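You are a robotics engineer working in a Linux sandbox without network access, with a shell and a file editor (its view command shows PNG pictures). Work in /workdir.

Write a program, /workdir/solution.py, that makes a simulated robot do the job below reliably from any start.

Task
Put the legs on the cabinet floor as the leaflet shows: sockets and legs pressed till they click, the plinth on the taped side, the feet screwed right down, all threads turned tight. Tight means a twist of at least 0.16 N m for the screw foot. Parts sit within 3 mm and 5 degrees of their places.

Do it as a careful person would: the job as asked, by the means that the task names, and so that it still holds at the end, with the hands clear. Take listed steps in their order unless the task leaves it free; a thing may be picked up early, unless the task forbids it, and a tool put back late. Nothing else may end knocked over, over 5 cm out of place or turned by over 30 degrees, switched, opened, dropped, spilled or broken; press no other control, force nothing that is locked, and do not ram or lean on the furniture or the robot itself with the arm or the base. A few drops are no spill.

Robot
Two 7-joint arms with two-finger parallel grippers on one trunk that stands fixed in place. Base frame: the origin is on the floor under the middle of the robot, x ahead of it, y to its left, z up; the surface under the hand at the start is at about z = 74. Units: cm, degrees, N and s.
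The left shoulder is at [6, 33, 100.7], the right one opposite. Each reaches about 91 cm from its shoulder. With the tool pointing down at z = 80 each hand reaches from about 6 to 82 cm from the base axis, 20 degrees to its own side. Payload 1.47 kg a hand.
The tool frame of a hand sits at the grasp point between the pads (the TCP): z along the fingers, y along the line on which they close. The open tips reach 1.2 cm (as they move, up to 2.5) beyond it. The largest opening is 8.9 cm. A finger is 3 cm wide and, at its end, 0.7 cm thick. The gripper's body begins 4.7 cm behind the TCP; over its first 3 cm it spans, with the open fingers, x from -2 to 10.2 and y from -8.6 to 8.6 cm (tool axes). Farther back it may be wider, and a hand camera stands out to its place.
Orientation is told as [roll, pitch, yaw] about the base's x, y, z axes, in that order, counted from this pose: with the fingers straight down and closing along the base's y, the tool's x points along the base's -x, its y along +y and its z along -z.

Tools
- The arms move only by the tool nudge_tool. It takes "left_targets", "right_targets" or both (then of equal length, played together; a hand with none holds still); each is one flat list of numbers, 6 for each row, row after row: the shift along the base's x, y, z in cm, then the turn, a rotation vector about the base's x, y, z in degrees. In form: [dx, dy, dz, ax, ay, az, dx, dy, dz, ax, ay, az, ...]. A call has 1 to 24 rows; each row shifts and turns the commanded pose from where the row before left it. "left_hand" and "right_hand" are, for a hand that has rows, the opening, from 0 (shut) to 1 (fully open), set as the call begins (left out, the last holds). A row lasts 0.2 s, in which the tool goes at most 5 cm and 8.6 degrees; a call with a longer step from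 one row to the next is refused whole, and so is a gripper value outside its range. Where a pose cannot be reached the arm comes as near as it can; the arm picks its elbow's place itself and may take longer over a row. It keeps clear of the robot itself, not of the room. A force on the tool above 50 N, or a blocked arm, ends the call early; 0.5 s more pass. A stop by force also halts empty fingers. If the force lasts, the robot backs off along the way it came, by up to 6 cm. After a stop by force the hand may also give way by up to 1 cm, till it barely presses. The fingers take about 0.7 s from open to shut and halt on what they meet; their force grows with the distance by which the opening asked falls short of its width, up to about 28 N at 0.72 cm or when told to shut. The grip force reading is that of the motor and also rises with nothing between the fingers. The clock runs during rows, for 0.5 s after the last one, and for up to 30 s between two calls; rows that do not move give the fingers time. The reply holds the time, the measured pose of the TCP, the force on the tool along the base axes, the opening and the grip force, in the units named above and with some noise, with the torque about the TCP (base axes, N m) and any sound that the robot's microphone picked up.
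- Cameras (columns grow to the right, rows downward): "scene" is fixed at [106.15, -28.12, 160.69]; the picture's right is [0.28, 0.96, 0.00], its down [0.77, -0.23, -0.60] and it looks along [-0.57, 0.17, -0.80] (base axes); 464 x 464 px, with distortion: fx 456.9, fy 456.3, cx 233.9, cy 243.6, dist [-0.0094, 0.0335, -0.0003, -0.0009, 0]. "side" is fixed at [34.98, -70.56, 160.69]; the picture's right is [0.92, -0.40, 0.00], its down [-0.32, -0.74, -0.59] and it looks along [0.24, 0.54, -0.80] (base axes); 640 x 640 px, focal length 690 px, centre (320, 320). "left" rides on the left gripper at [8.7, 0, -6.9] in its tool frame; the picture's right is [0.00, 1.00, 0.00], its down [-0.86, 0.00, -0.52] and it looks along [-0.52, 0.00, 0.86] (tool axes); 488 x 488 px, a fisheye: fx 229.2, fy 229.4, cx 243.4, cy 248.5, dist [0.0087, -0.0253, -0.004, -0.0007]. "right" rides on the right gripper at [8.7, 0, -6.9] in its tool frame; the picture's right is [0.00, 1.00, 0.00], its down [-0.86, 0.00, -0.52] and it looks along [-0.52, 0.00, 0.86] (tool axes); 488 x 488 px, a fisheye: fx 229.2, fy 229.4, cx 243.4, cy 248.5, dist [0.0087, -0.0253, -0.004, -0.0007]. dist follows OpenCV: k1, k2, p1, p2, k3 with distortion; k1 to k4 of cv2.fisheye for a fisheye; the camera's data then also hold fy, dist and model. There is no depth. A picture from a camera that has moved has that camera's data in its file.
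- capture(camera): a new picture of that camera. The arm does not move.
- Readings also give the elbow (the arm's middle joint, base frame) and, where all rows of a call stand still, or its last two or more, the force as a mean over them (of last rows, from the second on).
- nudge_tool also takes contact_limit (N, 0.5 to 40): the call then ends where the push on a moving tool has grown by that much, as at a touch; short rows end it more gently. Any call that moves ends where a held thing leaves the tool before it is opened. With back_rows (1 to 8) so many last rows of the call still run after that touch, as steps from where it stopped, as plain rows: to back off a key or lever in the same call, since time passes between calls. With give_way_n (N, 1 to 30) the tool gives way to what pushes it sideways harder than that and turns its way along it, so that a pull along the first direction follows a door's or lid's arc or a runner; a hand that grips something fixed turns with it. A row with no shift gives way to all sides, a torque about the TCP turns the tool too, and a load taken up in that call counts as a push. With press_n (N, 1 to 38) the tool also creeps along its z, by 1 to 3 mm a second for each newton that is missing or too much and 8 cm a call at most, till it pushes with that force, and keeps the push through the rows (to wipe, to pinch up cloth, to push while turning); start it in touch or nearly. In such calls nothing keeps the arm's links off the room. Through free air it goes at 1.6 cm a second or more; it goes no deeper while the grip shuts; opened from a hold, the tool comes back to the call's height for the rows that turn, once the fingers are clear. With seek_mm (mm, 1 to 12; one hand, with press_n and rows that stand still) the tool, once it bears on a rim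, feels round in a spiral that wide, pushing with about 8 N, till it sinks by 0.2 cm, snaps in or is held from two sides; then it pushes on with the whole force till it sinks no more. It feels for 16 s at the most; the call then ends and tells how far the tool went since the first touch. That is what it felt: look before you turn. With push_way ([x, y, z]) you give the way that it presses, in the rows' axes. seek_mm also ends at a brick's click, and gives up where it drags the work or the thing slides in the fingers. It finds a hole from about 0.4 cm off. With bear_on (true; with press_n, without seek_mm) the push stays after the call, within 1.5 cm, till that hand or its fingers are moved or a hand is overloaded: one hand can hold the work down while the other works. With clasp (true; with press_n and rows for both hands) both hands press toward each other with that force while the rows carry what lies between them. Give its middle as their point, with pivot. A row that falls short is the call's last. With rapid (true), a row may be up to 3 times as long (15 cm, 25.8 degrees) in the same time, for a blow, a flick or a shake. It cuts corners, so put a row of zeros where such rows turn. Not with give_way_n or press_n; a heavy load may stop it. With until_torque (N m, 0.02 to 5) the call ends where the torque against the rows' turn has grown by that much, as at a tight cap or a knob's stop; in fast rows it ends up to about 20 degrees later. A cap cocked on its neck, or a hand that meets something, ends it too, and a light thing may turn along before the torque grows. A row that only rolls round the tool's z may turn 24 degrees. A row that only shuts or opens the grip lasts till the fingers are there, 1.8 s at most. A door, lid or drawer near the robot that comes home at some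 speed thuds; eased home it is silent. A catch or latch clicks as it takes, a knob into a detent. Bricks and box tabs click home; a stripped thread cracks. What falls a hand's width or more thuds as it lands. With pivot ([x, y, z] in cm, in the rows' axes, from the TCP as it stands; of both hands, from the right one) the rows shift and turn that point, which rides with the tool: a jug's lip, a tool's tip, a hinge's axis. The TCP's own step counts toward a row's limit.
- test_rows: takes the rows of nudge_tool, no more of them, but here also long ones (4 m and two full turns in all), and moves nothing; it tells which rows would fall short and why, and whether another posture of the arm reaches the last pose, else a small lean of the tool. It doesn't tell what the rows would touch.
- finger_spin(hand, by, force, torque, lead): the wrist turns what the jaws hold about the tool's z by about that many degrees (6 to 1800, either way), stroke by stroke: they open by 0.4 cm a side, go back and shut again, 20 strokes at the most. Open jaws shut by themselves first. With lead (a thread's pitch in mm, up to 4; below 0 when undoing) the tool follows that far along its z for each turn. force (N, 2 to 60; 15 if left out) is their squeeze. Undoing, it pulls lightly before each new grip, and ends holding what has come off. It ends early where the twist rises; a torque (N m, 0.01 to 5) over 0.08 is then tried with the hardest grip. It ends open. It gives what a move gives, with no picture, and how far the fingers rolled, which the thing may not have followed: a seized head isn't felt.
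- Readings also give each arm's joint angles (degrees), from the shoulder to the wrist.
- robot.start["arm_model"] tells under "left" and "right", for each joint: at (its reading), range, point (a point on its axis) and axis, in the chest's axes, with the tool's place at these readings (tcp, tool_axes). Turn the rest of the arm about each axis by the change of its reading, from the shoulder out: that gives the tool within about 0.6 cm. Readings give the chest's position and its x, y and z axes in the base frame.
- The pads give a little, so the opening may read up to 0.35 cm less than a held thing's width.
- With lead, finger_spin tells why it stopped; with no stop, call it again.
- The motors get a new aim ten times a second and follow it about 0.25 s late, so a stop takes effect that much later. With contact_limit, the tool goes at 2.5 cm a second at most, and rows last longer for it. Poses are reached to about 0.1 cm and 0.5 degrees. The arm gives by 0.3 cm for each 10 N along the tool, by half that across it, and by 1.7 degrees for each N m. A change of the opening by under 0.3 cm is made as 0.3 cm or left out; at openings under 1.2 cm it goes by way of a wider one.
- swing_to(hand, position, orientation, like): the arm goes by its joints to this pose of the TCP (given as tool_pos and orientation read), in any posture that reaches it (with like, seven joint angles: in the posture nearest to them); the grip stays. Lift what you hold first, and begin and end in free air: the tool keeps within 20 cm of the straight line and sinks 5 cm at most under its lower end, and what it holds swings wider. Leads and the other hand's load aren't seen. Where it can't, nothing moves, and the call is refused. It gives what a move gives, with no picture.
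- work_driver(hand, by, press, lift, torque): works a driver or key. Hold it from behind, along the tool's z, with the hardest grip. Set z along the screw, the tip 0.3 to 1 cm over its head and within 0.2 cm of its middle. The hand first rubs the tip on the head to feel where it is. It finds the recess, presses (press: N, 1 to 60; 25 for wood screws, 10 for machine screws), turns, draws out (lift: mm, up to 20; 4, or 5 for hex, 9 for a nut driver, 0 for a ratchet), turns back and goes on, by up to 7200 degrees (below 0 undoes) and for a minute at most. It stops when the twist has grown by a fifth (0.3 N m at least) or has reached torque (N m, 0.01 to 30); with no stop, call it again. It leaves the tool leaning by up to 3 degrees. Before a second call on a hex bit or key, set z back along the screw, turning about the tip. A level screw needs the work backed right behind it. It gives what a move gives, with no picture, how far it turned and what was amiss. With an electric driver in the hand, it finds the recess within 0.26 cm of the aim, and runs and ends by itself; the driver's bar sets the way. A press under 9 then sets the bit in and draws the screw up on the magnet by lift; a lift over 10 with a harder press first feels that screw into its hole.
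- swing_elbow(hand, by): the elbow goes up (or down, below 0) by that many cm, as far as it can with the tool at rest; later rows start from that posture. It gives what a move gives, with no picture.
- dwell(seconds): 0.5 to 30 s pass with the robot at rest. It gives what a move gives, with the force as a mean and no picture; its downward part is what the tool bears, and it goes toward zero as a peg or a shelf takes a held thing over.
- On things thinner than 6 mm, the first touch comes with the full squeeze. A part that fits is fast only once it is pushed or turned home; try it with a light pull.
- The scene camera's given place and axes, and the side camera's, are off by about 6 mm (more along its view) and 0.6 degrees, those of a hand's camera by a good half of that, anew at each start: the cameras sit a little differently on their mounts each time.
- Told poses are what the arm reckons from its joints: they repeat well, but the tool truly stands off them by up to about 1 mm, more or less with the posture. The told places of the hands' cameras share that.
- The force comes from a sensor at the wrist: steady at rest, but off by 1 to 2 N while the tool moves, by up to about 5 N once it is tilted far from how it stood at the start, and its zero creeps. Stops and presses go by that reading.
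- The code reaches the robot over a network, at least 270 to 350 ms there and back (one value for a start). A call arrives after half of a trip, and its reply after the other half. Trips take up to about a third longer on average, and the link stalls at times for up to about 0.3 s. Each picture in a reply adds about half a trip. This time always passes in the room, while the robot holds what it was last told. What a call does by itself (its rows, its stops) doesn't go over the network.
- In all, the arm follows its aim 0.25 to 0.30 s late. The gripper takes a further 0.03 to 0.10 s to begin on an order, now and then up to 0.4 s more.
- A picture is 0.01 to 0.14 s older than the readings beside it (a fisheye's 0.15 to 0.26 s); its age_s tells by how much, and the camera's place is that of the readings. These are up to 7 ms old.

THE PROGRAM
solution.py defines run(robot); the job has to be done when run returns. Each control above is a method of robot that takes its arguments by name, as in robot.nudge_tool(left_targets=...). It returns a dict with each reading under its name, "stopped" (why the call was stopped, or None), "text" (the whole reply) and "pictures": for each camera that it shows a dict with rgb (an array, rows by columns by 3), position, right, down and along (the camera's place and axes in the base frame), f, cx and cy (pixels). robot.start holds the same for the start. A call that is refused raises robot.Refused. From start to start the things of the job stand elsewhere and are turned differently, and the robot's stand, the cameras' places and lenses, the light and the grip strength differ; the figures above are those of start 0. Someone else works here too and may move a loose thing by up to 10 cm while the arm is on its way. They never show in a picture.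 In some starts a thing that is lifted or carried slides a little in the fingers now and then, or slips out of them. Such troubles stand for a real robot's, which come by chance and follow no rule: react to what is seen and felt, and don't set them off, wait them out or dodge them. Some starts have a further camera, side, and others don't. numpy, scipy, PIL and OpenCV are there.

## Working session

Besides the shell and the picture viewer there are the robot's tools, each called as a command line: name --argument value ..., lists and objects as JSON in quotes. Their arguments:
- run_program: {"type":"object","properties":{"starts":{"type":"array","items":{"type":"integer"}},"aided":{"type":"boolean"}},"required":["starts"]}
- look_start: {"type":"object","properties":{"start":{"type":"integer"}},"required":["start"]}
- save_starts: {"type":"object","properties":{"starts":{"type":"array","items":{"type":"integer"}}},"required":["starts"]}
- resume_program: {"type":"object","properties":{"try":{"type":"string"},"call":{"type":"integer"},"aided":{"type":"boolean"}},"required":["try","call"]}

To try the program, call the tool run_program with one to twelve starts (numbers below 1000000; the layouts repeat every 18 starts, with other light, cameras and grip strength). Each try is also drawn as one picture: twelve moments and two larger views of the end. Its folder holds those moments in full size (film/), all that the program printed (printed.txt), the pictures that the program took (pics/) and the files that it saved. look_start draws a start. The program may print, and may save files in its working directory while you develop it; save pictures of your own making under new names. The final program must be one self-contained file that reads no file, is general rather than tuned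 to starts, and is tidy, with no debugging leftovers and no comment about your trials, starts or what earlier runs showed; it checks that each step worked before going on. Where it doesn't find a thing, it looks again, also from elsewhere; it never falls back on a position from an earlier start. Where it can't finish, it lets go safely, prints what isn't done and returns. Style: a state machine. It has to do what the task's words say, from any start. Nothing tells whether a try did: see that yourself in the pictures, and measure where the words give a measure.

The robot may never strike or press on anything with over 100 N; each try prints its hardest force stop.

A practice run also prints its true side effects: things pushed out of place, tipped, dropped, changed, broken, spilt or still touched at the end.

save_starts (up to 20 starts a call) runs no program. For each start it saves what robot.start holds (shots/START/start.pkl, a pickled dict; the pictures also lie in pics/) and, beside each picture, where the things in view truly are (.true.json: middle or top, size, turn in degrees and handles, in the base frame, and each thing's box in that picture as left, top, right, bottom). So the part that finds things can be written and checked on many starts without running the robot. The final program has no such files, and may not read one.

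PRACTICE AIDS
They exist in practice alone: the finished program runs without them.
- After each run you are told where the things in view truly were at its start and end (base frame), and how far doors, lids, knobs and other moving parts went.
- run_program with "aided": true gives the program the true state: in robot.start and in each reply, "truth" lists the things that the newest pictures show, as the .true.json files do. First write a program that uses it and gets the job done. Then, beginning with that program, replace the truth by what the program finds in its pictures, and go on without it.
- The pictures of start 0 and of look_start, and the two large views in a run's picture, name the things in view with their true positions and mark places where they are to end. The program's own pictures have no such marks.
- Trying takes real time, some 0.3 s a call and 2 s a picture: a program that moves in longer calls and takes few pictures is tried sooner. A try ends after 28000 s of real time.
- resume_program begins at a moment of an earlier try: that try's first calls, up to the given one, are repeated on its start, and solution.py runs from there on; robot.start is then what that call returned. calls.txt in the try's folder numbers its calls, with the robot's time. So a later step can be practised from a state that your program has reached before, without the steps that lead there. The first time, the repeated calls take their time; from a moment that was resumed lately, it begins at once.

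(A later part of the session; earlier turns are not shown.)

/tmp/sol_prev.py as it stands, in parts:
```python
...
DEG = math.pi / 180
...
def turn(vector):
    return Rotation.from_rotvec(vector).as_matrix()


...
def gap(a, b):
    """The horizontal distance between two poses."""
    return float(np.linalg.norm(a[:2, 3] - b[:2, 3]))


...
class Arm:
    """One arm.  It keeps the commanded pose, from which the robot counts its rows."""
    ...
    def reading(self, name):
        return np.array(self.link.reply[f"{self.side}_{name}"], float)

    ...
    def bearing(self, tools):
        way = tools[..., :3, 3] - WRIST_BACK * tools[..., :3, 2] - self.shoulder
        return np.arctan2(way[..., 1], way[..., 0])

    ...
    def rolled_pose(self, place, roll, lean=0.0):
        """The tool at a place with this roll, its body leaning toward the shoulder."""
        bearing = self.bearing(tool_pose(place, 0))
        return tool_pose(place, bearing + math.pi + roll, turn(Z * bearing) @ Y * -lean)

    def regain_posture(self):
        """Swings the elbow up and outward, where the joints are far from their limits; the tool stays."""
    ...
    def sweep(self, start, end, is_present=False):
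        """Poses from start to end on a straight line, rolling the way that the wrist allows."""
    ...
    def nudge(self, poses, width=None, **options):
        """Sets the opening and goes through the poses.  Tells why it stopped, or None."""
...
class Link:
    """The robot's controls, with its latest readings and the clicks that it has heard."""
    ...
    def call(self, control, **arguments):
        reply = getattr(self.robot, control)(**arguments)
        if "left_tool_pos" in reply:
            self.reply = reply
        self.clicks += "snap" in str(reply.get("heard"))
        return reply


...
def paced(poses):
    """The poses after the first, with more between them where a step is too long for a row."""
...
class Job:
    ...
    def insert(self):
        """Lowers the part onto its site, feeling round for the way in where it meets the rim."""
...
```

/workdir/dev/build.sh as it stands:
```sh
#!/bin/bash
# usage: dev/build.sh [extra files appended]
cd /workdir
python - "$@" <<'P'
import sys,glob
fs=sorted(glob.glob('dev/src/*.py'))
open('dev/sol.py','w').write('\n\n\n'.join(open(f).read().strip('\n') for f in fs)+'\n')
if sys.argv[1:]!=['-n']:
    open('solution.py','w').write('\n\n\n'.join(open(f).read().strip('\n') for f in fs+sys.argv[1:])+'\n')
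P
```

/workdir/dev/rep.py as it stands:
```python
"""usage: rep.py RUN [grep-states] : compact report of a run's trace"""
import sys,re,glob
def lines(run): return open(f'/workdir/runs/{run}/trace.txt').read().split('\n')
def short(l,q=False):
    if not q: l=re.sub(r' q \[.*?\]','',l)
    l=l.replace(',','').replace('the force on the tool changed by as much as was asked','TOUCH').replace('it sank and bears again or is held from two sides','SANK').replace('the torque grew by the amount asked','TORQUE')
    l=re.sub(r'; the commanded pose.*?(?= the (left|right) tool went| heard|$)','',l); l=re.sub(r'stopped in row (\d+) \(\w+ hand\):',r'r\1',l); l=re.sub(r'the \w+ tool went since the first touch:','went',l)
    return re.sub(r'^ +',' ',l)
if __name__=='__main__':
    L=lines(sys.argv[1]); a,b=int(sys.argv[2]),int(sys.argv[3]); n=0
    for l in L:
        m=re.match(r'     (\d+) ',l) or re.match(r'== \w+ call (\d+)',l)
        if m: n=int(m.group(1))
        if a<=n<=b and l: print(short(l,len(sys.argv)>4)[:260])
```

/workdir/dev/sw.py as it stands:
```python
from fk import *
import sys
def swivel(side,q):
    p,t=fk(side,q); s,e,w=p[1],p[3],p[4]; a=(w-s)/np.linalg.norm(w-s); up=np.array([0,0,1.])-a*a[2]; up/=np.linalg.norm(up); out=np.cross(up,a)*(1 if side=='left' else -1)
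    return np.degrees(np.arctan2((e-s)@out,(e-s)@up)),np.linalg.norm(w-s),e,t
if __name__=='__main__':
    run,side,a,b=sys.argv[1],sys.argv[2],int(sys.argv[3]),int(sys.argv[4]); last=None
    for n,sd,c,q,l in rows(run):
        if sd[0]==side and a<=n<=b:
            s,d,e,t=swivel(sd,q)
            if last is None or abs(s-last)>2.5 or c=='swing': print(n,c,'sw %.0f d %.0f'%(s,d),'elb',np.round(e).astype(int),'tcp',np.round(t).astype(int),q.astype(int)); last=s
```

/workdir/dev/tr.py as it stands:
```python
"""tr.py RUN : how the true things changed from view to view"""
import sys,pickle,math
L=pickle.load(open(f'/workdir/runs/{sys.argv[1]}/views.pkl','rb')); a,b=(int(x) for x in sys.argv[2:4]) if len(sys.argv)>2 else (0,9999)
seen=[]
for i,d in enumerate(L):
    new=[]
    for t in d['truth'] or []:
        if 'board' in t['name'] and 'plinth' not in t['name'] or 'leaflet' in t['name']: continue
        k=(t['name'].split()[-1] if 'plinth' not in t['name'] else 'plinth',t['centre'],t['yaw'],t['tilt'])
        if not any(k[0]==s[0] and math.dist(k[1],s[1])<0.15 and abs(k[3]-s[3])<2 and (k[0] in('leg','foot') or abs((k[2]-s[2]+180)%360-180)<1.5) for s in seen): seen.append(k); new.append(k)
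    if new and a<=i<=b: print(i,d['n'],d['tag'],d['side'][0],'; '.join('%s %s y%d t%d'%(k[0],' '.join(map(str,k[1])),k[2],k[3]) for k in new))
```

```bash
cd /workdir; ls runs | tail -20; du -sh runs
```

```text
011_start16
011_start17
011_start2
011_start4
011_start5
011_start8
011_start9
012_start5
013_start0
013_start1
013_start12
013_start14
013_start15
013_start17
013_start2
013_start3
013_start5
013_start7
013_start8
013_start9
4.3G	runs
```

```bash
cd /workdir; grep -n "== " runs/013_start14/trace.txt | sed -n 20,60p | head -5; awk 'NR>=263 && NR<=352' runs/013_start14/trace.txt | python -c "
import sys; sys.path.insert(0,'dev')
from rep import short
for l in sys.stdin: print(short(l.rstrip())[:230])"; python dev/tr.py 013_start14 0 70 | cut -c1-250 | tail -22
```

```text
217:== insert call 228 clock 360.1
221:== push_home call 231 clock 383.2
230:== choose call 239 clock 395.3
232:== pick call 239 clock 395.3
242:== carry call 250 clock 411.4
 move socket left cost 0.0 site 0 (62.79 29.31 76.40 y90.1 t0.0) [62.79 29.31 79.46 y-180 l0] [61.27 6.45 78.85 y180 l0] 0.2s
== pick call 263 clock 448.3
 266 453.0 l nudge 14 left_ha=0.66 [62.78 30.08 86.52] [-1.1 -0.7 -179.2] F [-0.3 0.0 0.1] T [0.02 -0.04 -0.01] w 5.8
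 267 454.3 l dwell 0 seconds=0.5 [62.79 30.08 86.53] [-1.2 -0.7 -179.1] F [-0.2 0.1 0.5] T [-0.01 -0.03 0.0] w 5.8
 view 37
 fit socket 0.99 (62.80 29.32 76.40 y90.1 t0.0) moved [0.01 0.01 0.  ] [0. 0. 0.] err [-0.    0.02  0.05] true yaw -90.0 tilt 0
 269 456.1 l nudge 1  [62.78 29.28 84.47] [-0.1 0.2 -179.9] F [-0.1 -0.1 0.6] T [0.01 -0.01 0.0] w 5.8
 270 459.6 l nudge 13 contact=5 [62.8 29.26 79.45] [-0.1 0.2 -179.9] F [-0.2 0.2 0.5] T [-0.03 -0.03 0.0] w 5.8
 272 461.8 l nudge 3 left_ha=0.0 [62.8 29.25 79.5] [-0.1 0.2 -180.0] F [-0.3 0.1 0.4] T [-0.01 -0.05 0.0] w 3.92
 273 463.7 l nudge 5  [62.81 29.32 80.86] [-0.1 0.2 -180.0] F [-0.3 0.2 0.0] T [-0.03 -0.05 -0.01] w 3.92
 274 465.4 l nudge 3  [62.74 29.3 84.52] [-0.1 0.2 -179.9] F [-0.2 0.3 0.2] T [-0.03 -0.01 0.0] w 3.92
== carry call 274 clock 465.4
 277 469.1 l nudge 11  [61.29 6.47 83.86] [0.1 0.3 179.2] F [0.1 0.0 0.8] T [0.0 0.01 -0.01] w 3.92
== aim call 277 clock 469.1
 278 470.5 l dwell 0 seconds=0.5 [61.25 6.48 83.85] [0.0 0.3 179.3] F [-0.2 0.1 0.3] T [-0.02 -0.01 -0.02] w 3.92
 view 38
 fit socket 0.73 (61.25 6.47 80.79 y89.3 t0.3) moved [-0.02 -0.01 -0.01] [-0. -0. -0.] err [-0.06 -0.03  0.04] true yaw -91.0 tilt 0
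 fit socket 0.48 (61.19 6.46 80.36 y89.3 t0.3) moved [-0.08 -0.02  0.02] [-0. -0. -0.] err [-0.12 -0.04 -0.39] true yaw -91.0 tilt 0
 fit socket 0.21 (61.20 6.47 79.95 y89.3 t0.3) moved [-0.07 -0.01  0.01] [ 0.  0. -0.] err [-0.1  -0.03 -0.8 ] true yaw -91.0 tilt 0
 fit socket 0.13 (61.20 6.53 79.55 y89.3 t0.3) moved [-0.07  0.05  0.01] [0. 0. 0.] err [-0.11  0.03 -1.2 ] true yaw -91.0 tilt 0
 fit panel 0.88 (68.15 -3.46 75.79 y-91.0 t0.0) moved [-0.55 -0.35  0.  ] [ 0.   0.  -0.5] err [ 0.05  0.04 -0.01] true yaw -91.0 tilt 0
== insert call 279 clock 470.5
 280 473.7 l nudge 4  [60.8 6.11 81.0] [0.1 0.2 177.9] F [-0.1 0.0 0.6] T [-0.04 -0.05 -0.01] w 3.76
 281 475.2 l nudge 13 contact=6 [60.87 6.11 80.98] [0.1 0.4 178.0] F [0.9 0.5 0.4] T [-0.06 -0.12 0.01] w 3.76 r3 TOUCH
 282 492.6 l nudge 3 press_n=12 seek_mm=4 [60.83 5.49 80.73] [0.0 0.6 175.6] F [-1.7 2.2 8.9] T [0.09 -0.17 -0.11] w 3.64  went [-0.06 -0.63 -0.23]
== retry call 282 clock 492.6
 283 494.5 l nudge 5  [60.69 5.62 81.53] [0.3 0.3 175.6] F [-0.1 0.1 0.1] T [0.0 -0.03 0.01] w 3.64
 284 495.7 l nudge 2  [60.73 5.62 83.27] [0.4 0.3 175.6] F [-0.2 0.2 0.4] T [-0.02 -0.04 0.0] w 3.64
 SETBACK the socket missed its place
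== aim call 284 clock 495.7
 285 497.1 l dwell 0 seconds=0.5 [60.72 5.64 83.22] [0.3 0.3 175.6] F [-0.2 0.2 0.2] T [-0.03 -0.03 -0.02] w 3.64
 view 39
 fit socket 0.11 (60.69 5.62 80.16 y86.6 t0.4) moved [-0.02  0.01  0.  ] [ 0.  0. -0.] err [-0.01  0.03  0.91] true yaw -74.0 tilt 21
 fit socket 0.47 (60.74 5.57 79.70 y86.6 t0.4) moved [ 0.03 -0.04 -0.01] [ 0.  0. -0.] err [ 0.04 -0.03  0.45] true yaw -74.0 tilt 21
 fit socket 0.45 (60.65 5.51 79.28 y86.6 t0.5) moved [-0.07 -0.1  -0.03] [-0. -0.  0.] err [-0.06 -0.09  0.03] true yaw -74.0 tilt 21
 fit socket 0.54 (60.52 5.55 78.98 y86.6 t0.4) moved [-0.19 -0.06  0.07] [ 0.  0. -0.] err [-0.18 -0.05 -0.27] true yaw -74.0 tilt 21
 fit socket 0.48 (60.79 5.55 79.81 y86.6 t2.9) moved [ 0.08 -0.06 -0.35] [ 0.2  3.2 -0. ] err [ 0.13 -0.05  0.56] true yaw -74.0 tilt 21
 fit socket 0.16 (61.10 5.54 80.70 y86.6 t1.5) moved [ 0.39 -0.07 -0.16] [-0.1 -1.1  0. ] err [ 0.38 -0.05  1.45] true yaw -74.0 tilt 21
 fit panel 0.86 (68.02 -3.76 75.79 y-89.5 t0.0) moved [-0.13 -0.3   0.  ] [0.  0.  1.5] err [ 0.02  0.04 -0.01] true yaw -89.0 tilt 0
== insert call 286 clock 497.1
 287 499.6 l nudge 4  [60.69 5.69 82.11] [0.1 -0.1 179.7] F [-0.2 0.3 0.1] T [-0.04 -0.04 -0.01] w 3.64
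 288 502.2 l nudge 13 contact=6 [60.7 5.62 80.81] [0.1 -0.1 179.7] F [-0.1 -0.1 0.8] T [-0.07 -0.03 0.0] w 3.64 r9 TOUCH
 289 519.6 l nudge 3 press_n=12 seek_mm=4 [60.38 5.46 80.67] [0.8 0.2 -177.4] F [-2.6 -6.0 8.4] T [-0.26 -0.15 -0.05] w 3.64  went [-0.28 -0.18 -0.14]
== retry call 289 clock 519.6
 290 521.5 l nudge 5  [60.5 6.22 81.38] [0.2 -0.4 -177.0] F [-0.2 0.2 0.2] T [-0.03 -0.02 -0.01] w 3.64
 291 522.9 l nudge 3  [60.48 6.28 84.39] [0.2 -0.3 -177.0] F [-0.1 0.2 0.1] T [-0.02 -0.03 -0.01] w 3.64
 SETBACK the socket missed its place
== aim call 291 clock 522.9
 292 524.2 l dwell 0 seconds=0.5 [60.47 6.26 84.36] [0.2 -0.4 -177.0] F [-0.1 0.1 0.0] T [-0.01 -0.02 -0.01] w 3.64
 view 40
 fit socket 0.48 (60.12 6.11 80.18 y94.0 t0.4) moved [-0.11 -0.04  0.06] [-0.  0. -0.] err [-0.17 -0.09 -0.37] true yaw -67.0 tilt 22
 fit socket 0.22 (60.20 6.07 79.70 y94.0 t0.4) moved [-0.03 -0.08  0.02] [-0.  0. -0.] err [-0.09 -0.13 -0.85] true yaw -67.0 tilt 22
 fit socket 0.22 (60.29 6.19 79.23 y94.0 t0.4) moved [ 0.06  0.04 -0.04] [-0.  0. -0.] err [-0.   -0.   -1.32] true yaw -67.0 tilt 22
 fit socket 0.20 (60.15 6.15 78.91 y94.0 t0.4) moved [-0.09  0.    0.04] [ 0. -0.  0.] err [-0.15 -0.05 -1.64] true yaw -67.0 tilt 22
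 fit socket 0.52 (60.07 6.13 80.24 y94.0 t2.2) moved [-0.16 -0.01  0.11] [-0.1  1.8 -0. ] err [-0.2  -0.06 -0.31] true yaw -67.0 tilt 22
 fit socket 0.41 (60.28 6.18 80.87 y94.0 t2.8) moved [0.05 0.03 0.04] [-0.1  2.4 -0. ] err [ 0.02 -0.01  0.32] true yaw -67.0 tilt 22
 fit panel 0.90 (67.80 -3.65 75.79 y-89.3 t0.0) moved [-0.23  0.11  0.  ] [0.  0.  0.2] err [-0.   -0.05 -0.01] true yaw -89.0 tilt 0
== insert call 293 clock 524.2
 294 526.8 l nudge 4  [60.47 5.92 81.99] [-0.2 0.2 -175.5] F [0.0 0.1 0.1] T [-0.01 0.0 -0.01] w 3.64
 295 529.2 l nudge 13 contact=6 [60.52 5.9 80.93] [-0.2 0.2 -175.6] F [-0.6 0.3 0.9] T [-0.03 0.0 -0.02] w 3.64 r8 TOUCH
 296 546.6 l nudge 3 press_n=12 seek_mm=4 [60.72 5.47 80.6] [0.5 0.3 -173.9] F [0.4 4.4 6.7] T [0.03 -0.09 0.0] w 3.64  went [0.18 -0.45 -0.33]
== retry call 296 clock 546.6
 297 548.5 l nudge 5  [60.47 5.15 81.56] [0.7 -0.1 -174.3] F [-0.3 0.2 0.1] T [-0.03 -0.04 -0.01] w 3.64
 298 549.9 l nudge 3  [60.48 5.16 84.54] [0.7 -0.1 -174.2] F [-0.3 0.3 0.0] T [-0.04 -0.04 -0.01] w 3.64
 SETBACK the socket missed its place
== aim call 298 clock 549.9
 299 551.2 l dwell 0 seconds=0.5 [60.48 5.13 84.55] [0.7 -0.1 -174.3] F [-0.4 0.1 0.2] T [-0.02 -0.06 0.0] w 3.64
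 view 41
 fit socket 0.53 (60.10 4.90 80.41 y96.7 t0.7) moved [-0.07 -0.03  0.04] [-0.  0. -0.] err [-0.2  -0.18 -0.34] true yaw -64.0 tilt 23
 fit socket 0.26 (60.16 4.88 79.93 y96.7 t0.7) moved [-0.01 -0.05  0.01] [-0.  0. -0.] err [-0.14 -0.21 -0.82] true yaw -64.0 tilt 23
 fit socket 0.16 (60.20 4.89 79.50 y96.7 t0.7) moved [ 0.03 -0.04 -0.03] [-0.  0. -0.] err [-0.1  -0.19 -1.25] true yaw -64.0 tilt 23
 fit socket 0.23 (60.12 4.94 79.15 y96.7 t0.7) moved [-0.05  0.01  0.03] [ 0. -0.  0.] err [-0.18 -0.15 -1.6 ] true yaw -64.0 tilt 23
 fit socket 0.69 (59.91 4.95 80.41 y96.7 t5.8) moved [-0.25  0.02  0.03] [-0.6  5.7 -0.1] err [-0.3  -0.13 -0.35] true yaw -64.0 tilt 23
 fit socket 0.48 (60.24 4.90 80.61 y96.7 t1.0) moved [ 0.07 -0.03 -0.46] [ 0.1 -0.7  0. ] err [-0.07 -0.19 -0.14] true yaw -64.0 tilt 23
 fit panel 0.91 (68.12 -3.91 75.79 y-89.5 t0.0) moved [ 0.33 -0.27  0.  ] [ 0.   0.  -0.2] err [ 0.02 -0.01 -0.01] true yaw -90.0 tilt 0
== insert call 300 clock 551.2
 301 554.0 l nudge 5  [60.72 5.6 82.09] [0.0 5.8 174.7] F [-0.2 0.2 0.4] T [-0.03 -0.01 -0.01] w 3.64
 302 556.5 l nudge 13 contact=6 [60.71 5.59 80.79] [0.0 5.8 174.6] F [-0.3 0.2 0.4] T [-0.03 -0.03 0.0] w 3.64 r9 TOUCH
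 303 574.0 l nudge 3 press_n=12 seek_mm=4 [60.46 5.73 80.33] [0.8 4.9 174.4] F [-4.6 -3.3 10.8] T [-0.32 0.14 -0.1] w 3.64  went [-0.26 0.14 -0.44]
== push_home call 303 clock 574.0
 304 575.4 l nudge 3  [60.44 5.73 80.33] [0.8 5.0 174.5] F [-6.8 -0.2 19.2] T [-0.28 0.17 -0.08] w 3.64
 305 576.8 l nudge 3  [60.43 5.72 80.31] [0.7 5.5 174.4] F [-6.9 1.4 26.5] T [-0.15 0.11 -0.14] w 3.64
 306 578.3 l nudge 3  [60.42 5.66 80.01] [0.2 5.5 174.3] F [-2.2 -0.2 27.4] T [0.0 0.18 -0.3] w 3.6
 307 579.7 l nudge 3  [60.42 5.66 80.01] [0.2 5.5 174.3] F [-6.2 2.9 37.2] T [0.25 0.41 -0.28] w 3.6
 308 581.2 l nudge 3  [60.4 5.65 80.01] [0.1 5.9 174.3] F [-3.6 1.1 38.3] T [0.41 0.39 -0.26] w 3.6
 309 582.6 l nudge 3  [60.39 5.65 80.01] [0.0 6.0 174.3] F [-3.7 0.7 40.5] T [0.45 0.39 -0.25] w 3.6
 310 584.1 l nudge 3  [60.39 5.64 80.01] [-0.2 5.9 174.3] F [-3.0 -4.2 9.9] T [-0.18 0.13 -0.12] w 3.6
== retry call 310 clock 584.1
 TROUBLE the socket is not in the fingers
 SETBACK the socket is not in the fingersTraceback (most recent call last):
  File "/workdir/dev/tr.py", line 3, in <module>
    L=pickle.load(open(f'/workdir/runs/{sys.argv[1]}/views.pkl','rb')); a,b=(int(x) for x in sys.argv[2:4]) if len(sys.argv)>2 else (0,9999)
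EOFError: Ran out of input
```

```bash
cd /workdir; cat > dev/a5.py <<'E'
"""a5.py RUNNO.. : inserts whose width differs from that at pick, or that were followed by a retry"""
import sys,glob,re
for no in sys.argv[1:]:
  for f in sorted(glob.glob(f'/workdir/runs/{no}_start*/trace.txt')):
    st=None; kind=None; w0=None; ws=[]; n=0
    for i,l in enumerate(open(f)):
        if i>6000: break
        if l.startswith('  move'): kind=l.split()[1]
        if l.startswith('=='):
            new=l.split()[1]
            if st=='insert' and ws and (abs(ws[0]-w0)>0.03 or new!='push_home'): print(f.split('/')[3],l.split()[3],kind,w0,ws[:3],new)
            st=new; ws=[]
        m=re.search(r' w ([\d.]+) ',l)
        if m:
            ws.append(float(m.group(1)))
            if st=='pick' and '_ha=0.0' in l: w0=ws[-1]
E
python dev/a5.py 013 | head -50; cat /tmp/plan_a.txt
```

```text
7 l-L c4 l15>15 r10>-96; l1R c10 l48>42 r39>5; stroke290 l0; stroke290 l0; stroke300 l0; stroke300 l0 (27s)Traceback (most recent call last):
  File "/workdir/dev/a5.py", line 11, in <module>
    if st=='insert' and ws and (abs(ws[0]-w0)>0.03 or new!='push_home'): print(f.split('/')[3],l.split()[3],kind,w0,ws[:3],new)
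                                    ~~~~~^~~
TypeError: unsupported operand type(s) for -: 'float' and 'NoneType'
```

```bash
cd /workdir; sed -i "s/if st=='pick' and '_ha=0.0' in l/if st=='pick' and re.search(r'_h\\\\w*=0.0 ',l)/" dev/a5.py; python dev/a5.py 013 | head -50; cat /tmp/plan_a.txt
```

```text
013_start0 342 plinth 1.52 [1.48, 1.48, 1.48] push_home
013_start1 255 leg 2.79 [2.75, 2.75, 2.75] push_home
013_start1 343 plinth 1.51 [1.47, 1.47, 1.47] push_home
013_start14 258 socket 3.92 [3.88, 3.88, 3.88] push_home
013_start14 282 socket 3.92 [3.76, 3.76, 3.64] retry
013_start14 289 socket 3.92 [3.64, 3.64, 3.64] retry
013_start14 296 socket 3.92 [3.64, 3.64, 3.64] retry
013_start14 303 socket 3.92 [3.64, 3.64, 3.64] push_home
013_start14 409 socket 3.84 [3.84, 3.8, 3.64] retry
013_start14 416 socket 3.84 [3.64, 3.64, 3.6] recover
013_start14 515 socket 3.92 [3.92, 3.92, 3.92] retry
013_start14 522 socket 3.92 [3.92, 3.92, 3.92] retry
013_start14 529 socket 3.92 [3.92, 3.92, 3.92] retry
013_start14 536 socket 3.92 [3.92, 3.92, 3.92] retry
013_start14 642 socket 3.92 [3.92, 3.92, 3.92] retry
013_start15 234 leg 2.88 [2.84, 2.84] push_home
013_start17 343 plinth 1.52 [1.48, 1.48, 1.48] push_home
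013_start2 157 socket 3.93 [3.89, 3.89, 3.89] push_home
013_start3 358 plinth 1.47 [1.47, 1.47, 1.47] retry
013_start3 385 plinth 1.47 [1.47, 1.47, 1.47] retry
013_start5 443 plinth 1.51 [1.48, 1.48, 1.48] push_home
013_start8 111 socket 3.92 [3.88, 3.88, 3.8] push_home
013_start8 164 socket 3.92 [3.88, 3.88, 3.84] push_home
013_start8 631 foot 4.8 [4.76, 4.76] push_home
013_start9 622 foot 4.81 [4.77, 4.77] push_home
7 l-L c4 l15>15 r10>-96; l1R c10 l48>42 r39>5; stroke290 l0; stroke290 l0; stroke300 l0; stroke300 l0 (27s)
12 l-L c6 l15>15 r55>-33; l1R c10 l48>42 r108>3; stroke290 l0; stroke290 l0; stroke290 l0; stroke300 l0 (28s)
15 l-L c5 l0>0 r-43>-109; l1R c9 l48>42 r0>-1; stroke290 l0; stroke290 l0; stroke290 l0; stroke290 l10 (29s)
```

```bash
cd /workdir/dev; python sw.py 013_start2 l 0 700 | cut -c1-150 | head -70; cat fk.py
```

```text
7 nudge sw -7 d 64 elb [ 24  16 118] tcp [ 55 -11 102] [  46   45   -9   43    6   92 -132]
12 nudge sw -11 d 60 elb [ 21  15 119] tcp [ 54 -13  91] [ 53  43 -16  66  12  72 -96]
17 nudge sw -15 d 50 elb [ 14  17 124] tcp [ 55 -12  92] [ 71  28 -32 102  27  30 -18]
22 nudge sw -38 d 61 elb [ 18  11 116] tcp [ 55 -11  91] [ 70  52 -50  65  38  79 102]
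27 nudge sw -30 d 51 elb [ 13  18 125] tcp [54  9 97] [ 83  29 -70  99  29  73 100]
32 nudge sw -34 d 62 elb [ 27  20 117] tcp [69 12 96] [ 41  49 -45  56  32  86  46]
37 nudge sw -19 d 62 elb [ 27  22 118] tcp [68 11 97] [ 33  44 -26  56  18  83 -68]
42 nudge sw -4 d 50 elb [ 15  27 128] tcp [55 11 97] [  42   12  -19  102    4   66 -123]
47 nudge sw 14 d 43 elb [  2  38 130] tcp [ 44  47 103] [ 22 -18 -37 121 -11  74 -90]
48 swing sw -6 d 42 elb [  5  30 130] tcp [ 44  47 103] [ -40  -15   18  122    5   73 -104]
116 nudge sw 27 d 55 elb [ 24  27 124] tcp [46 -9 97] [  7  32  52  86 -25  75 -44]
121 nudge sw -7 d 43 elb [  7  30 130] tcp [49 23 99] [-28 -10  39 121   7  66  -6]
126 nudge sw 14 d 58 elb [ 26  35 123] tcp [72 27 99] [-13  32  26  75 -15  66 118]
131 nudge sw 33 d 55 elb [ 25  38 123] tcp [69 13 99] [-27  36  60  87 -38  58 -39]
132 nudge sw 41 d 55 elb [ 27  38 122] tcp [67 10 99] [-28  41  68  88 -47  60 -84]
137 nudge sw 45 d 44 elb [  1  49 125] tcp [ 44  48 103] [-121   39  119  119  -34   84  -71]
138 swing sw -6 d 43 elb [  5  30 130] tcp [ 44  47 103] [ -40  -15   17  121    5   73 -104]
191 nudge sw 19 d 59 elb [ 30  31 118] tcp [72 14 87] [ -1  45  27  74 -26  57  30]
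211 nudge sw 16 d 54 elb [ 27  22 118] tcp [57 -8 79] [ 22  44  24  89 -34  45  61]
217 nudge sw 1 d 42 elb [  4  33 130] tcp [ 44  47 102] [-16 -14  -3 122  -1  72 -99]
218 swing sw -6 d 43 elb [  5  30 130] tcp [ 44  47 103] [ -40  -15   18  121    4   73 -104]
250 nudge sw 18 d 63 elb [ 33  23 110] tcp [81  0 87] [ 16  63  20  49 -32  42  25]
257 nudge sw 15 d 63 elb [ 33  23 105] tcp [81 -1 79] [ 18  71  16  48 -33  34  27]
258 nudge sw 18 d 63 elb [ 33  23 107] tcp [80 -1 81] [ 16  68  20  50 -35  37  28]
261 nudge sw 33 d 62 elb [ 31  20 110] tcp [ 63 -19  83] [ 22  64  37  56 -31  50 -11]
270 nudge sw -10 d 42 elb [  5  28 130] tcp [ 46  41 103] [-43 -17  27 122  10  73 -98]
272 swing sw -6 d 43 elb [  5  30 130] tcp [ 44  47 103] [ -42  -15   19  121    5   73 -105]
354 nudge sw 27 d 60 elb [ 31  28 117] tcp [65  3 87] [  5  49  36  69 -28  71  10]
378 nudge sw -4 d 42 elb [  5  30 130] tcp [ 43  47 103] [ -36  -15   13  122    4   73 -103]
379 swing sw -5 d 43 elb [  5  30 130] tcp [ 44  47 103] [ -36  -15   14  121    4   73 -103]
437 nudge sw 30 d 61 elb [ 28  21 117] tcp [ 54 -12  91] [ 20  48  40  65 -29  76 -76]
442 nudge sw 12 d 50 elb [ 22  25 125] tcp [ 55 -11  91] [ 19  27  26 103 -22  29  14]
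447 nudge sw 3 d 60 elb [ 24  18 119] tcp [ 55 -12  91] [ 40  42   4  66  -2  72 121]
452 nudge sw -1 d 51 elb [ 16  28 128] tcp [55  9 97] [ 29  13  -3 100   1  66 119]
462 nudge sw 14 d 62 elb [ 29  28 119] tcp [69 12 97] [  8  43  20  57 -14  82 -54]
467 nudge sw 10 d 50 elb [ 17  32 128] tcp [55 11 97] [ -11   14   39  102  -10   67 -113]
472 nudge sw 17 d 55 elb [ 21  25 125] tcp [47 -9 97] [ 17  26  37  87 -16  72 -50]
477 nudge sw -3 d 43 elb [  7  31 130] tcp [49 23 99] [ -6  -8  18 121   3  66  -2]
482 nudge sw 5 d 58 elb [ 25  33 123] tcp [71 27 99] [ -2  30  10  76  -6  65 113]
487 nudge sw 19 d 55 elb [ 24  34 125] tcp [69 14 99] [-15  28  41  88 -23  54 -47]
488 nudge sw 26 d 54 elb [ 25  35 124] tcp [67  9 98] [-19  32  52  90 -32  52 -91]
493 nudge sw -15 d 43 elb [  6  27 130] tcp [ 44  47 103] [ -64  -19   38  121   12   74 -111]
494 swing sw -6 d 42 elb [  5  30 130] tcp [ 44  47 103] [ -41  -15   18  122    5   73 -105]
import pickle,numpy as np,re,glob
from scipy.spatial.transform import Rotation as R
ST=pickle.load(open(sorted(glob.glob('/workdir/shots/*/start.pkl'))[0],'rb')); M=ST['arm_model']; CH=np.array(ST['chest position'])
def fk(side,q):
    m=M[side]; T=np.eye(4); pts=[]
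    for p,a,at,x in zip(m['point'],m['axis'],m['at'],q):
        p=np.array(p); pts.append(T[:3,:3]@p+T[:3,3]+CH); r=R.from_rotvec(np.array(a)*np.radians(x-at)).as_matrix()
        D=np.eye(4); D[:3,:3]=r; D[:3,3]=p-r@p; T=T@D
    return np.array(pts), T[:3,:3]@np.array(m['tcp'])+T[:3,3]+CH
def rows(run):
    for l in open(f'/workdir/runs/{run}/trace.txt'):
        m=re.match(r'     (\d+) ([\d.]+) ([lr]) (\w+).*? q \[(.*?)\]',l)
        if m: yield int(m[1]),{'l':'left','r':'right'}[m[3]],m[4],np.array(eval(m[5]),float),l
if __name__=='__main__':
    np.set_printoptions(precision=1,suppress=True,linewidth=200)
    print(M['left']['range']); print(M['left']['axis']); print(M['left']['point'],M['left']['at'])
    for q in ([-110,51,118,118,-43,91,-63],[-96,58,121,121,-46,91,-38],[-40,-15,18,121,5,73,-104],[-40,46,88,99,-46,82,-89],[-1,59,69,58,-53,91,-89]): p,t=fk('left',q); print(q,p[3],p[4],p[5],t)
    for f in sorted(glob.glob('/workdir/runs/013*/trace.txt')):
        run=f.split('/')[-2]; out=run
        for side,s in (('left',1),('right',-1)):
            E=np.array([fk(side,q)[0][3] for n,sd,c,q,l in rows(run) if sd==side]); i=np.argmax(E[:,1]*s); j=np.argmin(E[:,2])
            out+=' | %s out %s low %s'%(side[0],E[i],E[j])
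        print(out)
```

```bash
cd /workdir; cat > dev/e_elbow.py <<'E'
def run(robot):
    link = Link(robot); arms = [Arm(link, s) for s in ("left", "right")]
    def sw(arm):
        t = arm.pose; e = arm.reading("elbow") - arm.shoulder
        b = turn(Z * arm.bearing(t)) @ X
        return 'side %.1f up %.1f' % (np.cross(b, e)[2] * arm.outward, e[2]), arm.reading("elbow").round().tolist(), arm.reading("joint angles").round().tolist(), link.reply['clock']
    def go(arm, place, roll, lean=0):
        goal = arm.rolled_pose(place, roll * DEG, lean * DEG)
        print(arm.nudge(paced([arm.aim] + arm.sweep(arm.aim, goal, True))), place, sw(arm))
    def elbow(arm, by):
        p = arm.pose
        try:
            r = link.call("swing_elbow", hand=arm.side, by=by); print('  elbow', by, sw(arm), 'tool moved %.2f' % gap(p, arm.pose), [l for l in r['text'].split('\n') if not l.startswith(('left_', 'right_', 'chest', 'clock'))])
        except robot.Refused as e: print('  refused', e)
    L, R = arms
    go(R, (44, -47, 103), 100); R.regain_posture(); print(sw(R))
    go(L, (44, 47, 103), -100); L.regain_posture(); print(sw(L))
    go(L, (46, -9, 97), -60); elbow(L, 10)
    go(L, (49, 23, 99), 0); elbow(L, 10)
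    go(L, (72, 27, 99), 110); go(L, (69, 13, 99), -40); go(L, (67, 10, 99), -100); elbow(L, 3); elbow(L, 10)
    go(L, (44, 47, 103), -100); elbow(L, 10)
    go(L, (40, 40, 92), -100); elbow(L, -10); go(L, (40, 42, 92), -100); elbow(L, 15)
    go(L, (60, 10, 90), 0, 35); elbow(L, -6); elbow(L, 15)
    print(sw(L), gap(L.aim, L.pose)); go(L, (60, 10, 92), 0, 35); print(gap(L.aim, L.pose))
E
dev/build.sh dev/e_elbow.py
```

```text
(no output)
```

run_program --starts '[6]'

```text
start 6: the program ran to its end; ended at 57 s after 23 calls; force stops 0; side effects: none; picture: runs/014_start6/film.png
truly, at the start (base frame, cm): cabinet floor panel middle [55.8, -13.1, 74.9], turned -90.0 degrees; plinth board middle [57.4, -45.2, 79.8], turned 5.0 degrees; leg socket middle [45.4, 19.3, 77.2], turned -90.0 degrees; cabinet leg middle [45.4, 8.5, 79.3], turned -90.0 degrees; screw foot middle [45.4, -36.5, 76.3], turned -85.0 degrees; leg socket middle [52.8, 19.3, 77.2], turned -90.0 degrees; cabinet leg middle [52.8, 8.5, 79.3], turned -90.0 degrees; screw foot middle [52.8, -35.9, 76.3], turned -85.0 degrees; leg socket middle [60.2, 19.3, 77.2], turned -90.0 degrees; cabinet leg middle [60.2, 8.5, 79.3], turned -90.0 degrees; screw foot middle [60.2, -35.2, 76.3], turned -85.0 degrees; leg socket middle [67.6, 19.3, 77.2], turned -90.0 degrees; cabinet leg middle [74.6, 12.2, 75.4], turned -6.0 degrees; screw foot middle [67.5, -34.5, 76.3], turned -85.0 degrees; leg board middle [56.5, 14.5, 75.2], turned -90.0 degrees; foot board middle [57.1, -41.7, 76.1], turned -85.0 degrees
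truly, at the end (base frame, cm): cabinet floor panel middle [55.8, -13.1, 74.9], turned -90.0 degrees; plinth board middle [57.4, -45.2, 79.8], turned 5.0 degrees; leg socket middle [45.4, 19.3, 77.2], turned -90.0 degrees; cabinet leg middle [45.4, 8.5, 79.3], turned -90.0 degrees; screw foot middle [45.4, -36.5, 76.3], turned -85.0 degrees; leg socket middle [52.8, 19.3, 77.2], turned -90.0 degrees; cabinet leg middle [52.8, 8.5, 79.3], turned -90.0 degrees; screw foot middle [52.8, -35.9, 76.3], turned -85.0 degrees; leg socket middle [60.2, 19.3, 77.2], turned -90.0 degrees; cabinet leg middle [60.2, 8.5, 79.3], turned -90.0 degrees; screw foot middle [60.2, -35.2, 76.3], turned -85.0 degrees; leg socket middle [67.6, 19.3, 77.2], turned -90.0 degrees; cabinet leg middle [74.6, 12.2, 75.4], turned -6.0 degrees; screw foot middle [67.5, -34.5, 76.3], turned -85.0 degrees; leg board middle [56.5, 14.5, 75.2], turned -90.0 degrees; foot board middle [57.1, -41.7, 76.1], turned -85.0 degrees
 up 29.7', [8.0, 32.0, 130.0], [6.0, -6.0, 6.0, 120.0, 1.0, 66.0, -0.0], 21.2)
  elbow 10 ('side -0.4 up 29.7', [8.0, 32.0, 130.0], [6.0, -6.0, 6.0, 120.0, 1.0, 66.0, -0.0], 22.5) tool moved 0.01 ['left hand out of reach, approached as far as the arm can: row 1']
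None (72, 27, 99) ('side -0.8 up 17.4', [30.0, 30.0, 118.0], [8.0, 44.0, -6.0, 50.0, 4.0, 87.0, 108.0], 26.4)
None (69, 13, 99) ('side 2.2 up 17.6', [29.0, 28.0, 118.0], [8.0, 44.0, 19.0, 51.0, -14.0, 86.0, -34.0], 31.5)
None (67, 10, 99) ('side 3.7 up 18.5', [29.0, 28.0, 119.0], [5.0, 42.0, 29.0, 56.0, -19.0, 86.0, -91.0], 34.1)
  elbow 3 ('side 2.3 up 19.0', [28.0, 27.0, 120.0], [11.0, 41.0, 18.0, 57.0, -12.0, 84.0, -94.0], 35.5) tool moved 0.08 ['left hand out of reach, approached as far as the arm can: row 1']
  elbow 10 ('side 2.3 up 19.0', [28.0, 27.0, 120.0], [11.0, 41.0, 18.0, 57.0, -12.0, 84.0, -94.0], 36.7) tool moved 0.01 ['left hand out of reach, approached as far as the arm can: row 1']
None (44, 47, 103) ('side 0.6 up 29.7', [4.0, 33.0, 130.0], [-16.0, -14.0, -4.0, 122.0, -1.0, 73.0, -99.0], 40.3)
  elbow 10 ('side 0.6 up 29.7', [4.0, 33.0, 130.0], [-16.0, -14.0, -4.0, 122.0, -1.0, 73.0, -99.0], 41.5) tool moved 0.07 ['left hand out of reach, approached as far as the arm can: row 1']
None (40, 40, 92) ('side 0.2 up 29.3', [1.0, 32.0, 130.0], [-11.0, -20.0, -1.0, 145.0, -0.0, 55.0, -99.0], 43.2)
  elbow -10 ('side 22.3 up 19.6', [0.0, 55.0, 120.0], [63.0, -53.0, -63.0, 142.0, -47.0, 75.0, -60.0], 45.5) tool moved 0.03 []
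None (40, 42, 92) ('side 22.5 up 19.4', [-1.0, 55.0, 120.0], [61.0, -53.0, -64.0, 141.0, -48.0, 76.0, -60.0], 46.7)
  elbow 15 ('side 5.5 up 28.9', [0.0, 37.0, 130.0], [15.0, -22.0, -28.0, 144.0, -12.0, 56.0, -89.0], 48.6) tool moved 0.06 ['left hand out of reach, approached as far as the arm can: row 1']
None (60, 10, 90) ('side -1.1 up 27.5', [16.0, 28.0, 128.0], [33.0, 12.0, -8.0, 130.0, 10.0, 3.0, -8.0], 52.1)
  elbow -6 ('side -17.8 up 21.1', [9.0, 12.0, 122.0], [95.0, 41.0, -76.0, 122.0, 84.0, 32.0, -56.0], 54.4) tool moved 0.11 []
  elbow 15 ('side -6.9 up 26.7', [14.0, 22.0, 127.0], [70.0, 18.0, -44.0, 126.0, 51.0, 9.0, -39.0], 56.1) tool moved 0.09 ['left hand out of reach, approached as far as the arm can: row 1']
('side -6.9 up 26.7', [14.0, 22.0, 127.0], [70.0, 18.0, -44.0, 126.0, 51.0, 9.0, -39.0], 56.1) 0.05000000000000071
None (60, 10, 92) ('side -6.5 up 27.2', [13.0, 23.0, 128.0], [75.0, 16.0, -50.0, 126.0, 44.0, 11.0, -34.0], 57.2)
0.0799999999999983
```

```bash
cd /workdir; n=$(grep -n "TROUBLE" runs/013_start17/trace.txt | head -1 | cut -d: -f1); sed -n "$((n-22)),$((n+22))p" runs/013_start17/trace.txt | python -c "
import sys; sys.path.insert(0,'dev')
from rep import short
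for l in sys.stdin: print(short(l.rstrip(),True)[:270])"; cd dev; python -c "
from fk import *
print(M['left']['range'])"
```

```text
 343 614.6 r nudge 17 contact=7 [54.85 -26.51 81.94] [-0.1 0.0 173.8] F [0.3 0.2 -1.6] T [-0.02 0.05 0.02] w 1.48 q [-29 21 38 122 -18 43 27] r15 TOUCH
== push_home call 343 clock 614.6
 344 616.1 r nudge 3  [54.87 -26.55 81.93] [-0.1 0.0 173.8] F [-0.7 -0.6 5.1] T [-0.01 0.22 0.04] w 1.48 q [-29 21 38 122 -18 43 27]
 345 617.5 r nudge 3  [54.87 -26.56 81.92] [-0.1 0.1 173.8] F [-2.0 0.3 9.2] T [0.07 0.43 0.04] w 1.48 q [-29 21 38 122 -18 43 27]
 346 619.0 r nudge 3  [54.84 -26.66 81.93] [-0.1 0.1 173.9] F [-0.9 0.5 4.4] T [-0.05 0.27 0.09] w 1.48 q [-29 21 38 122 -18 43 26]
 347 620.7 r nudge 3 right_h=0.46 [54.84 -26.67 81.93] [-0.1 0.2 173.9] F [0.8 0.4 0.4] T [-0.06 0.12 0.02] w 4.15 q [-29 20 38 122 -18 43 27]
 348 622.2 r nudge 3  [54.76 -26.64 86.85] [-0.1 0.1 173.8] F [0.4 -0.1 -0.1] T [0.01 0.07 0.01] w 4.15 q [-31 14 40 120 -12 49 22]
== choose call 348 clock 622.2
 move foot right cost 3.0 site 2 (40.58 -36.16 74.61 y-173.3 t50.0) [37.86 -36.48 77.35 y-173 l30] [47.84 -4.97 87.40 y-146 l20] 2.5s
== pick call 348 clock 622.2
 351 627.5 r nudge 7 right_h=0.72 [37.84 -36.54 87.48] [-0.1 30.4 -173.4] F [0.2 0.1 0.1] T [-0.04 0.04 0.01] w 6.35 q [-11 -38 12 177 46 15 -49]
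 352 628.8 r dwell 0 seconds=0.5 [37.88 -36.53 87.47] [-0.1 30.2 -173.5] F [0.5 0.0 0.3] T [-0.04 0.09 0.02] w 6.35 q [-12 -38 12 177 46 15 -49]
 view 36
 fit foot 0.81 (40.44 -36.18 74.61 y-173.2 t50.0) moved [-0.14 -0.02  0.  ] [-0.  -0.   0.2] err [-0.17  0.07  0.04] true yaw 23.0 tilt 50
 354 631.1 r nudge 2  [37.68 -36.63 82.29] [0.0 30.1 -173.3] F [0.6 0.1 -0.4] T [-0.04 0.03 0.01] w 6.35 q [41 -24 -35 174 69 -13 -74]
 355 635.6 r nudge 13 contact=5 [37.71 -36.54 77.27] [-0.1 30.2 -173.3] F [0.3 0.1 0.3] T [-0.06 0.05 0.03] w 6.35 q [90 -55 -92 172 56 -52 -84]
 357 637.8 r nudge 3 right_h=0.0 [37.71 -36.56 77.29] [-0.1 30.2 -173.3] F [0.4 0.2 0.2] T [-0.08 0.07 0.01] w 4.67 q [90 -55 -92 172 56 -52 -84]
 358 639.6 r nudge 5  [37.7 -36.52 78.69] [0.0 30.2 -173.3] F [0.3 0.4 -0.5] T [-0.08 0.01 0.0] w 4.67 q [86 -53 -85 172 63 -50 -87]
 359 641.1 r nudge 3  [37.68 -36.54 82.3] [0.0 30.1 -173.3] F [0.2 0.0 -0.7] T [-0.04 -0.02 0.02] w 4.67 q [80 -54 -71 169 80 -48 -97]
== carry call 359 clock 641.1
 360 test right hand would fall short: row 12 13 (row 12: joint 1 6 at its end (1 is at the shoulder); short by 3.3 cm and 6.0 degrees; another posture of the arm reaches the last pose)
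 361 test right hand would fall short: row 12 13 (row 12: joint 1 6 at its end (1 is at the shoulder); short by 3.3 cm and 6.0 degrees; another posture of the arm reaches the last pose)
 TROUBLE the right arm cannot get there
 SETBACK the right arm cannot get there
== recover call 361 clock 641.1
== put_back call 361 clock 641.1
 362 643.7 r nudge 5  [37.71 -36.55 83.75] [0.0 30.2 -173.3] F [0.2 0.1 -0.3] T [-0.05 0.01 0.02] w 4.67 q [78 -54 -67 167 86 -49 -102]
 365 645.6 r nudge 2  [37.71 -36.54 82.36] [0.0 30.2 -172.9] F [0.3 0.2 -0.1] T [-0.05 0.05 0.01] w 4.67 q [79 -53 -71 168 81 -47 -98]
 366 649.8 r nudge 24 contact=2.5 [37.74 -36.47 77.29] [-0.1 30.2 -172.9] F [-0.1 0.3 0.5] T [-0.06 0.0 0.01] w 4.67 q [89 -53 -92 172 56 -50 -84] r17 TOUCH
 367 651.4 r nudge 3 right_h=0.72 [37.75 -36.48 77.29] [-0.1 30.2 -172.9] F [0.0 0.1 -0.1] T [-0.05 -0.01 0.02] w 6.4 q [89 -53 -92 172 56 -50 -84]
 368 652.9 r nudge 3  [37.7 -36.47 82.34] [-0.1 29.9 -173.0] F [0.2 0.0 -0.2] T [-0.03 0.03 0.02] w 6.4 q [79 -51 -70 168 81 -45 -98]
== survey call 368 clock 652.9
 369 test right hand would fall short: row 14 15 16 17 18 19 20 (row 14: joint 6 7 at its end (1 is at the shoulder); short by 0.8 cm and 3.0 degrees; another posture of the arm reaches the last pose)
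 370 659.9 r nudge 22  [46.01 -30.03 104.04] [0.1 -0.4 -85.6] F [0.2 0.4 0.2] T [-0.06 0.02 0.03] w 6.4 q [-14 -16 17 121 4 75 -94]
 371 661.4 r swing 0  [46.04 -30.02 104.07] [0.3 0.2 -85.6] F [0.2 0.1 0.4] T [-0.02 0.04 0.02] w 6.4 q [-41 -20 38 120 13 76 -102]
 373 664.7 r nudge 10 right_h=1.0 [56.06 -14.58 90.89] [-0.4 -0.1 -70.0] F [0.5 -0.1 0.6] T [0.02 0.08 0.02] w 8.88 q [-25 23 51 106 -21 61 -75]
 374 666.0 r dwell 0 seconds=0.5 [56.05 -14.58 90.94] [-0.3 -0.1 -70.0] F [0.4 0.3 0.1] T [-0.04 0.06 0.02] w 8.88 q [-25 23 51 106 -21 61 -75]
 view 37
 378 671.1 r nudge 15 right_h=1.0 [56.04 -14.62 90.91] [-0.3 24.7 -159.9] F [0.4 0.5 -0.1] T [-0.09 0.05 0.01] w 8.88 q [-21 4 41 133 -7 19 5]
 379 672.5 r dwell 0 seconds=0.5 [56.06 -14.62 90.89] [-0.2 24.7 -159.8] F [0.6 0.5 -0.2] T [-0.1 0.06 0.0] w 8.88 q [-21 4 41 133 -7 19 5]
 view 38
 383 678.4 r nudge 19 right_h=1.0 [56.14 -14.61 90.92] [-0.2 -0.4 80.0] F [0.7 0.1 0.1] T [-0.01 0.07 0.02] w 8.88 q [-5 17 28 108 -9 57 126]
 384 679.7 r dwell 0 seconds=0.5 [56.11 -14.57 90.96] [-0.3 -0.4 80.0] F [0.5 0.3 0.1] T [-0.03 0.08 0.02] w 8.88 q [-5 17 28 108 -9 57 126]
 view 39
 388 684.1 r nudge 11 right_h=1.0 [48.05 -42.55 96.91] [-0.3 -0.5 46.9] F [0.6 0.1 0.5] T [0.0 0.09 0.02] w 8.88 q [-23 -8 10 125 2 62 119]
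[[-175.0, 175.0], [-116.0, 118.0], [-175.0, 175.0], [-3.0, 181.0], [-175.0, 175.0], [-95.0, 178.0], [-175.0, 175.0]]
```

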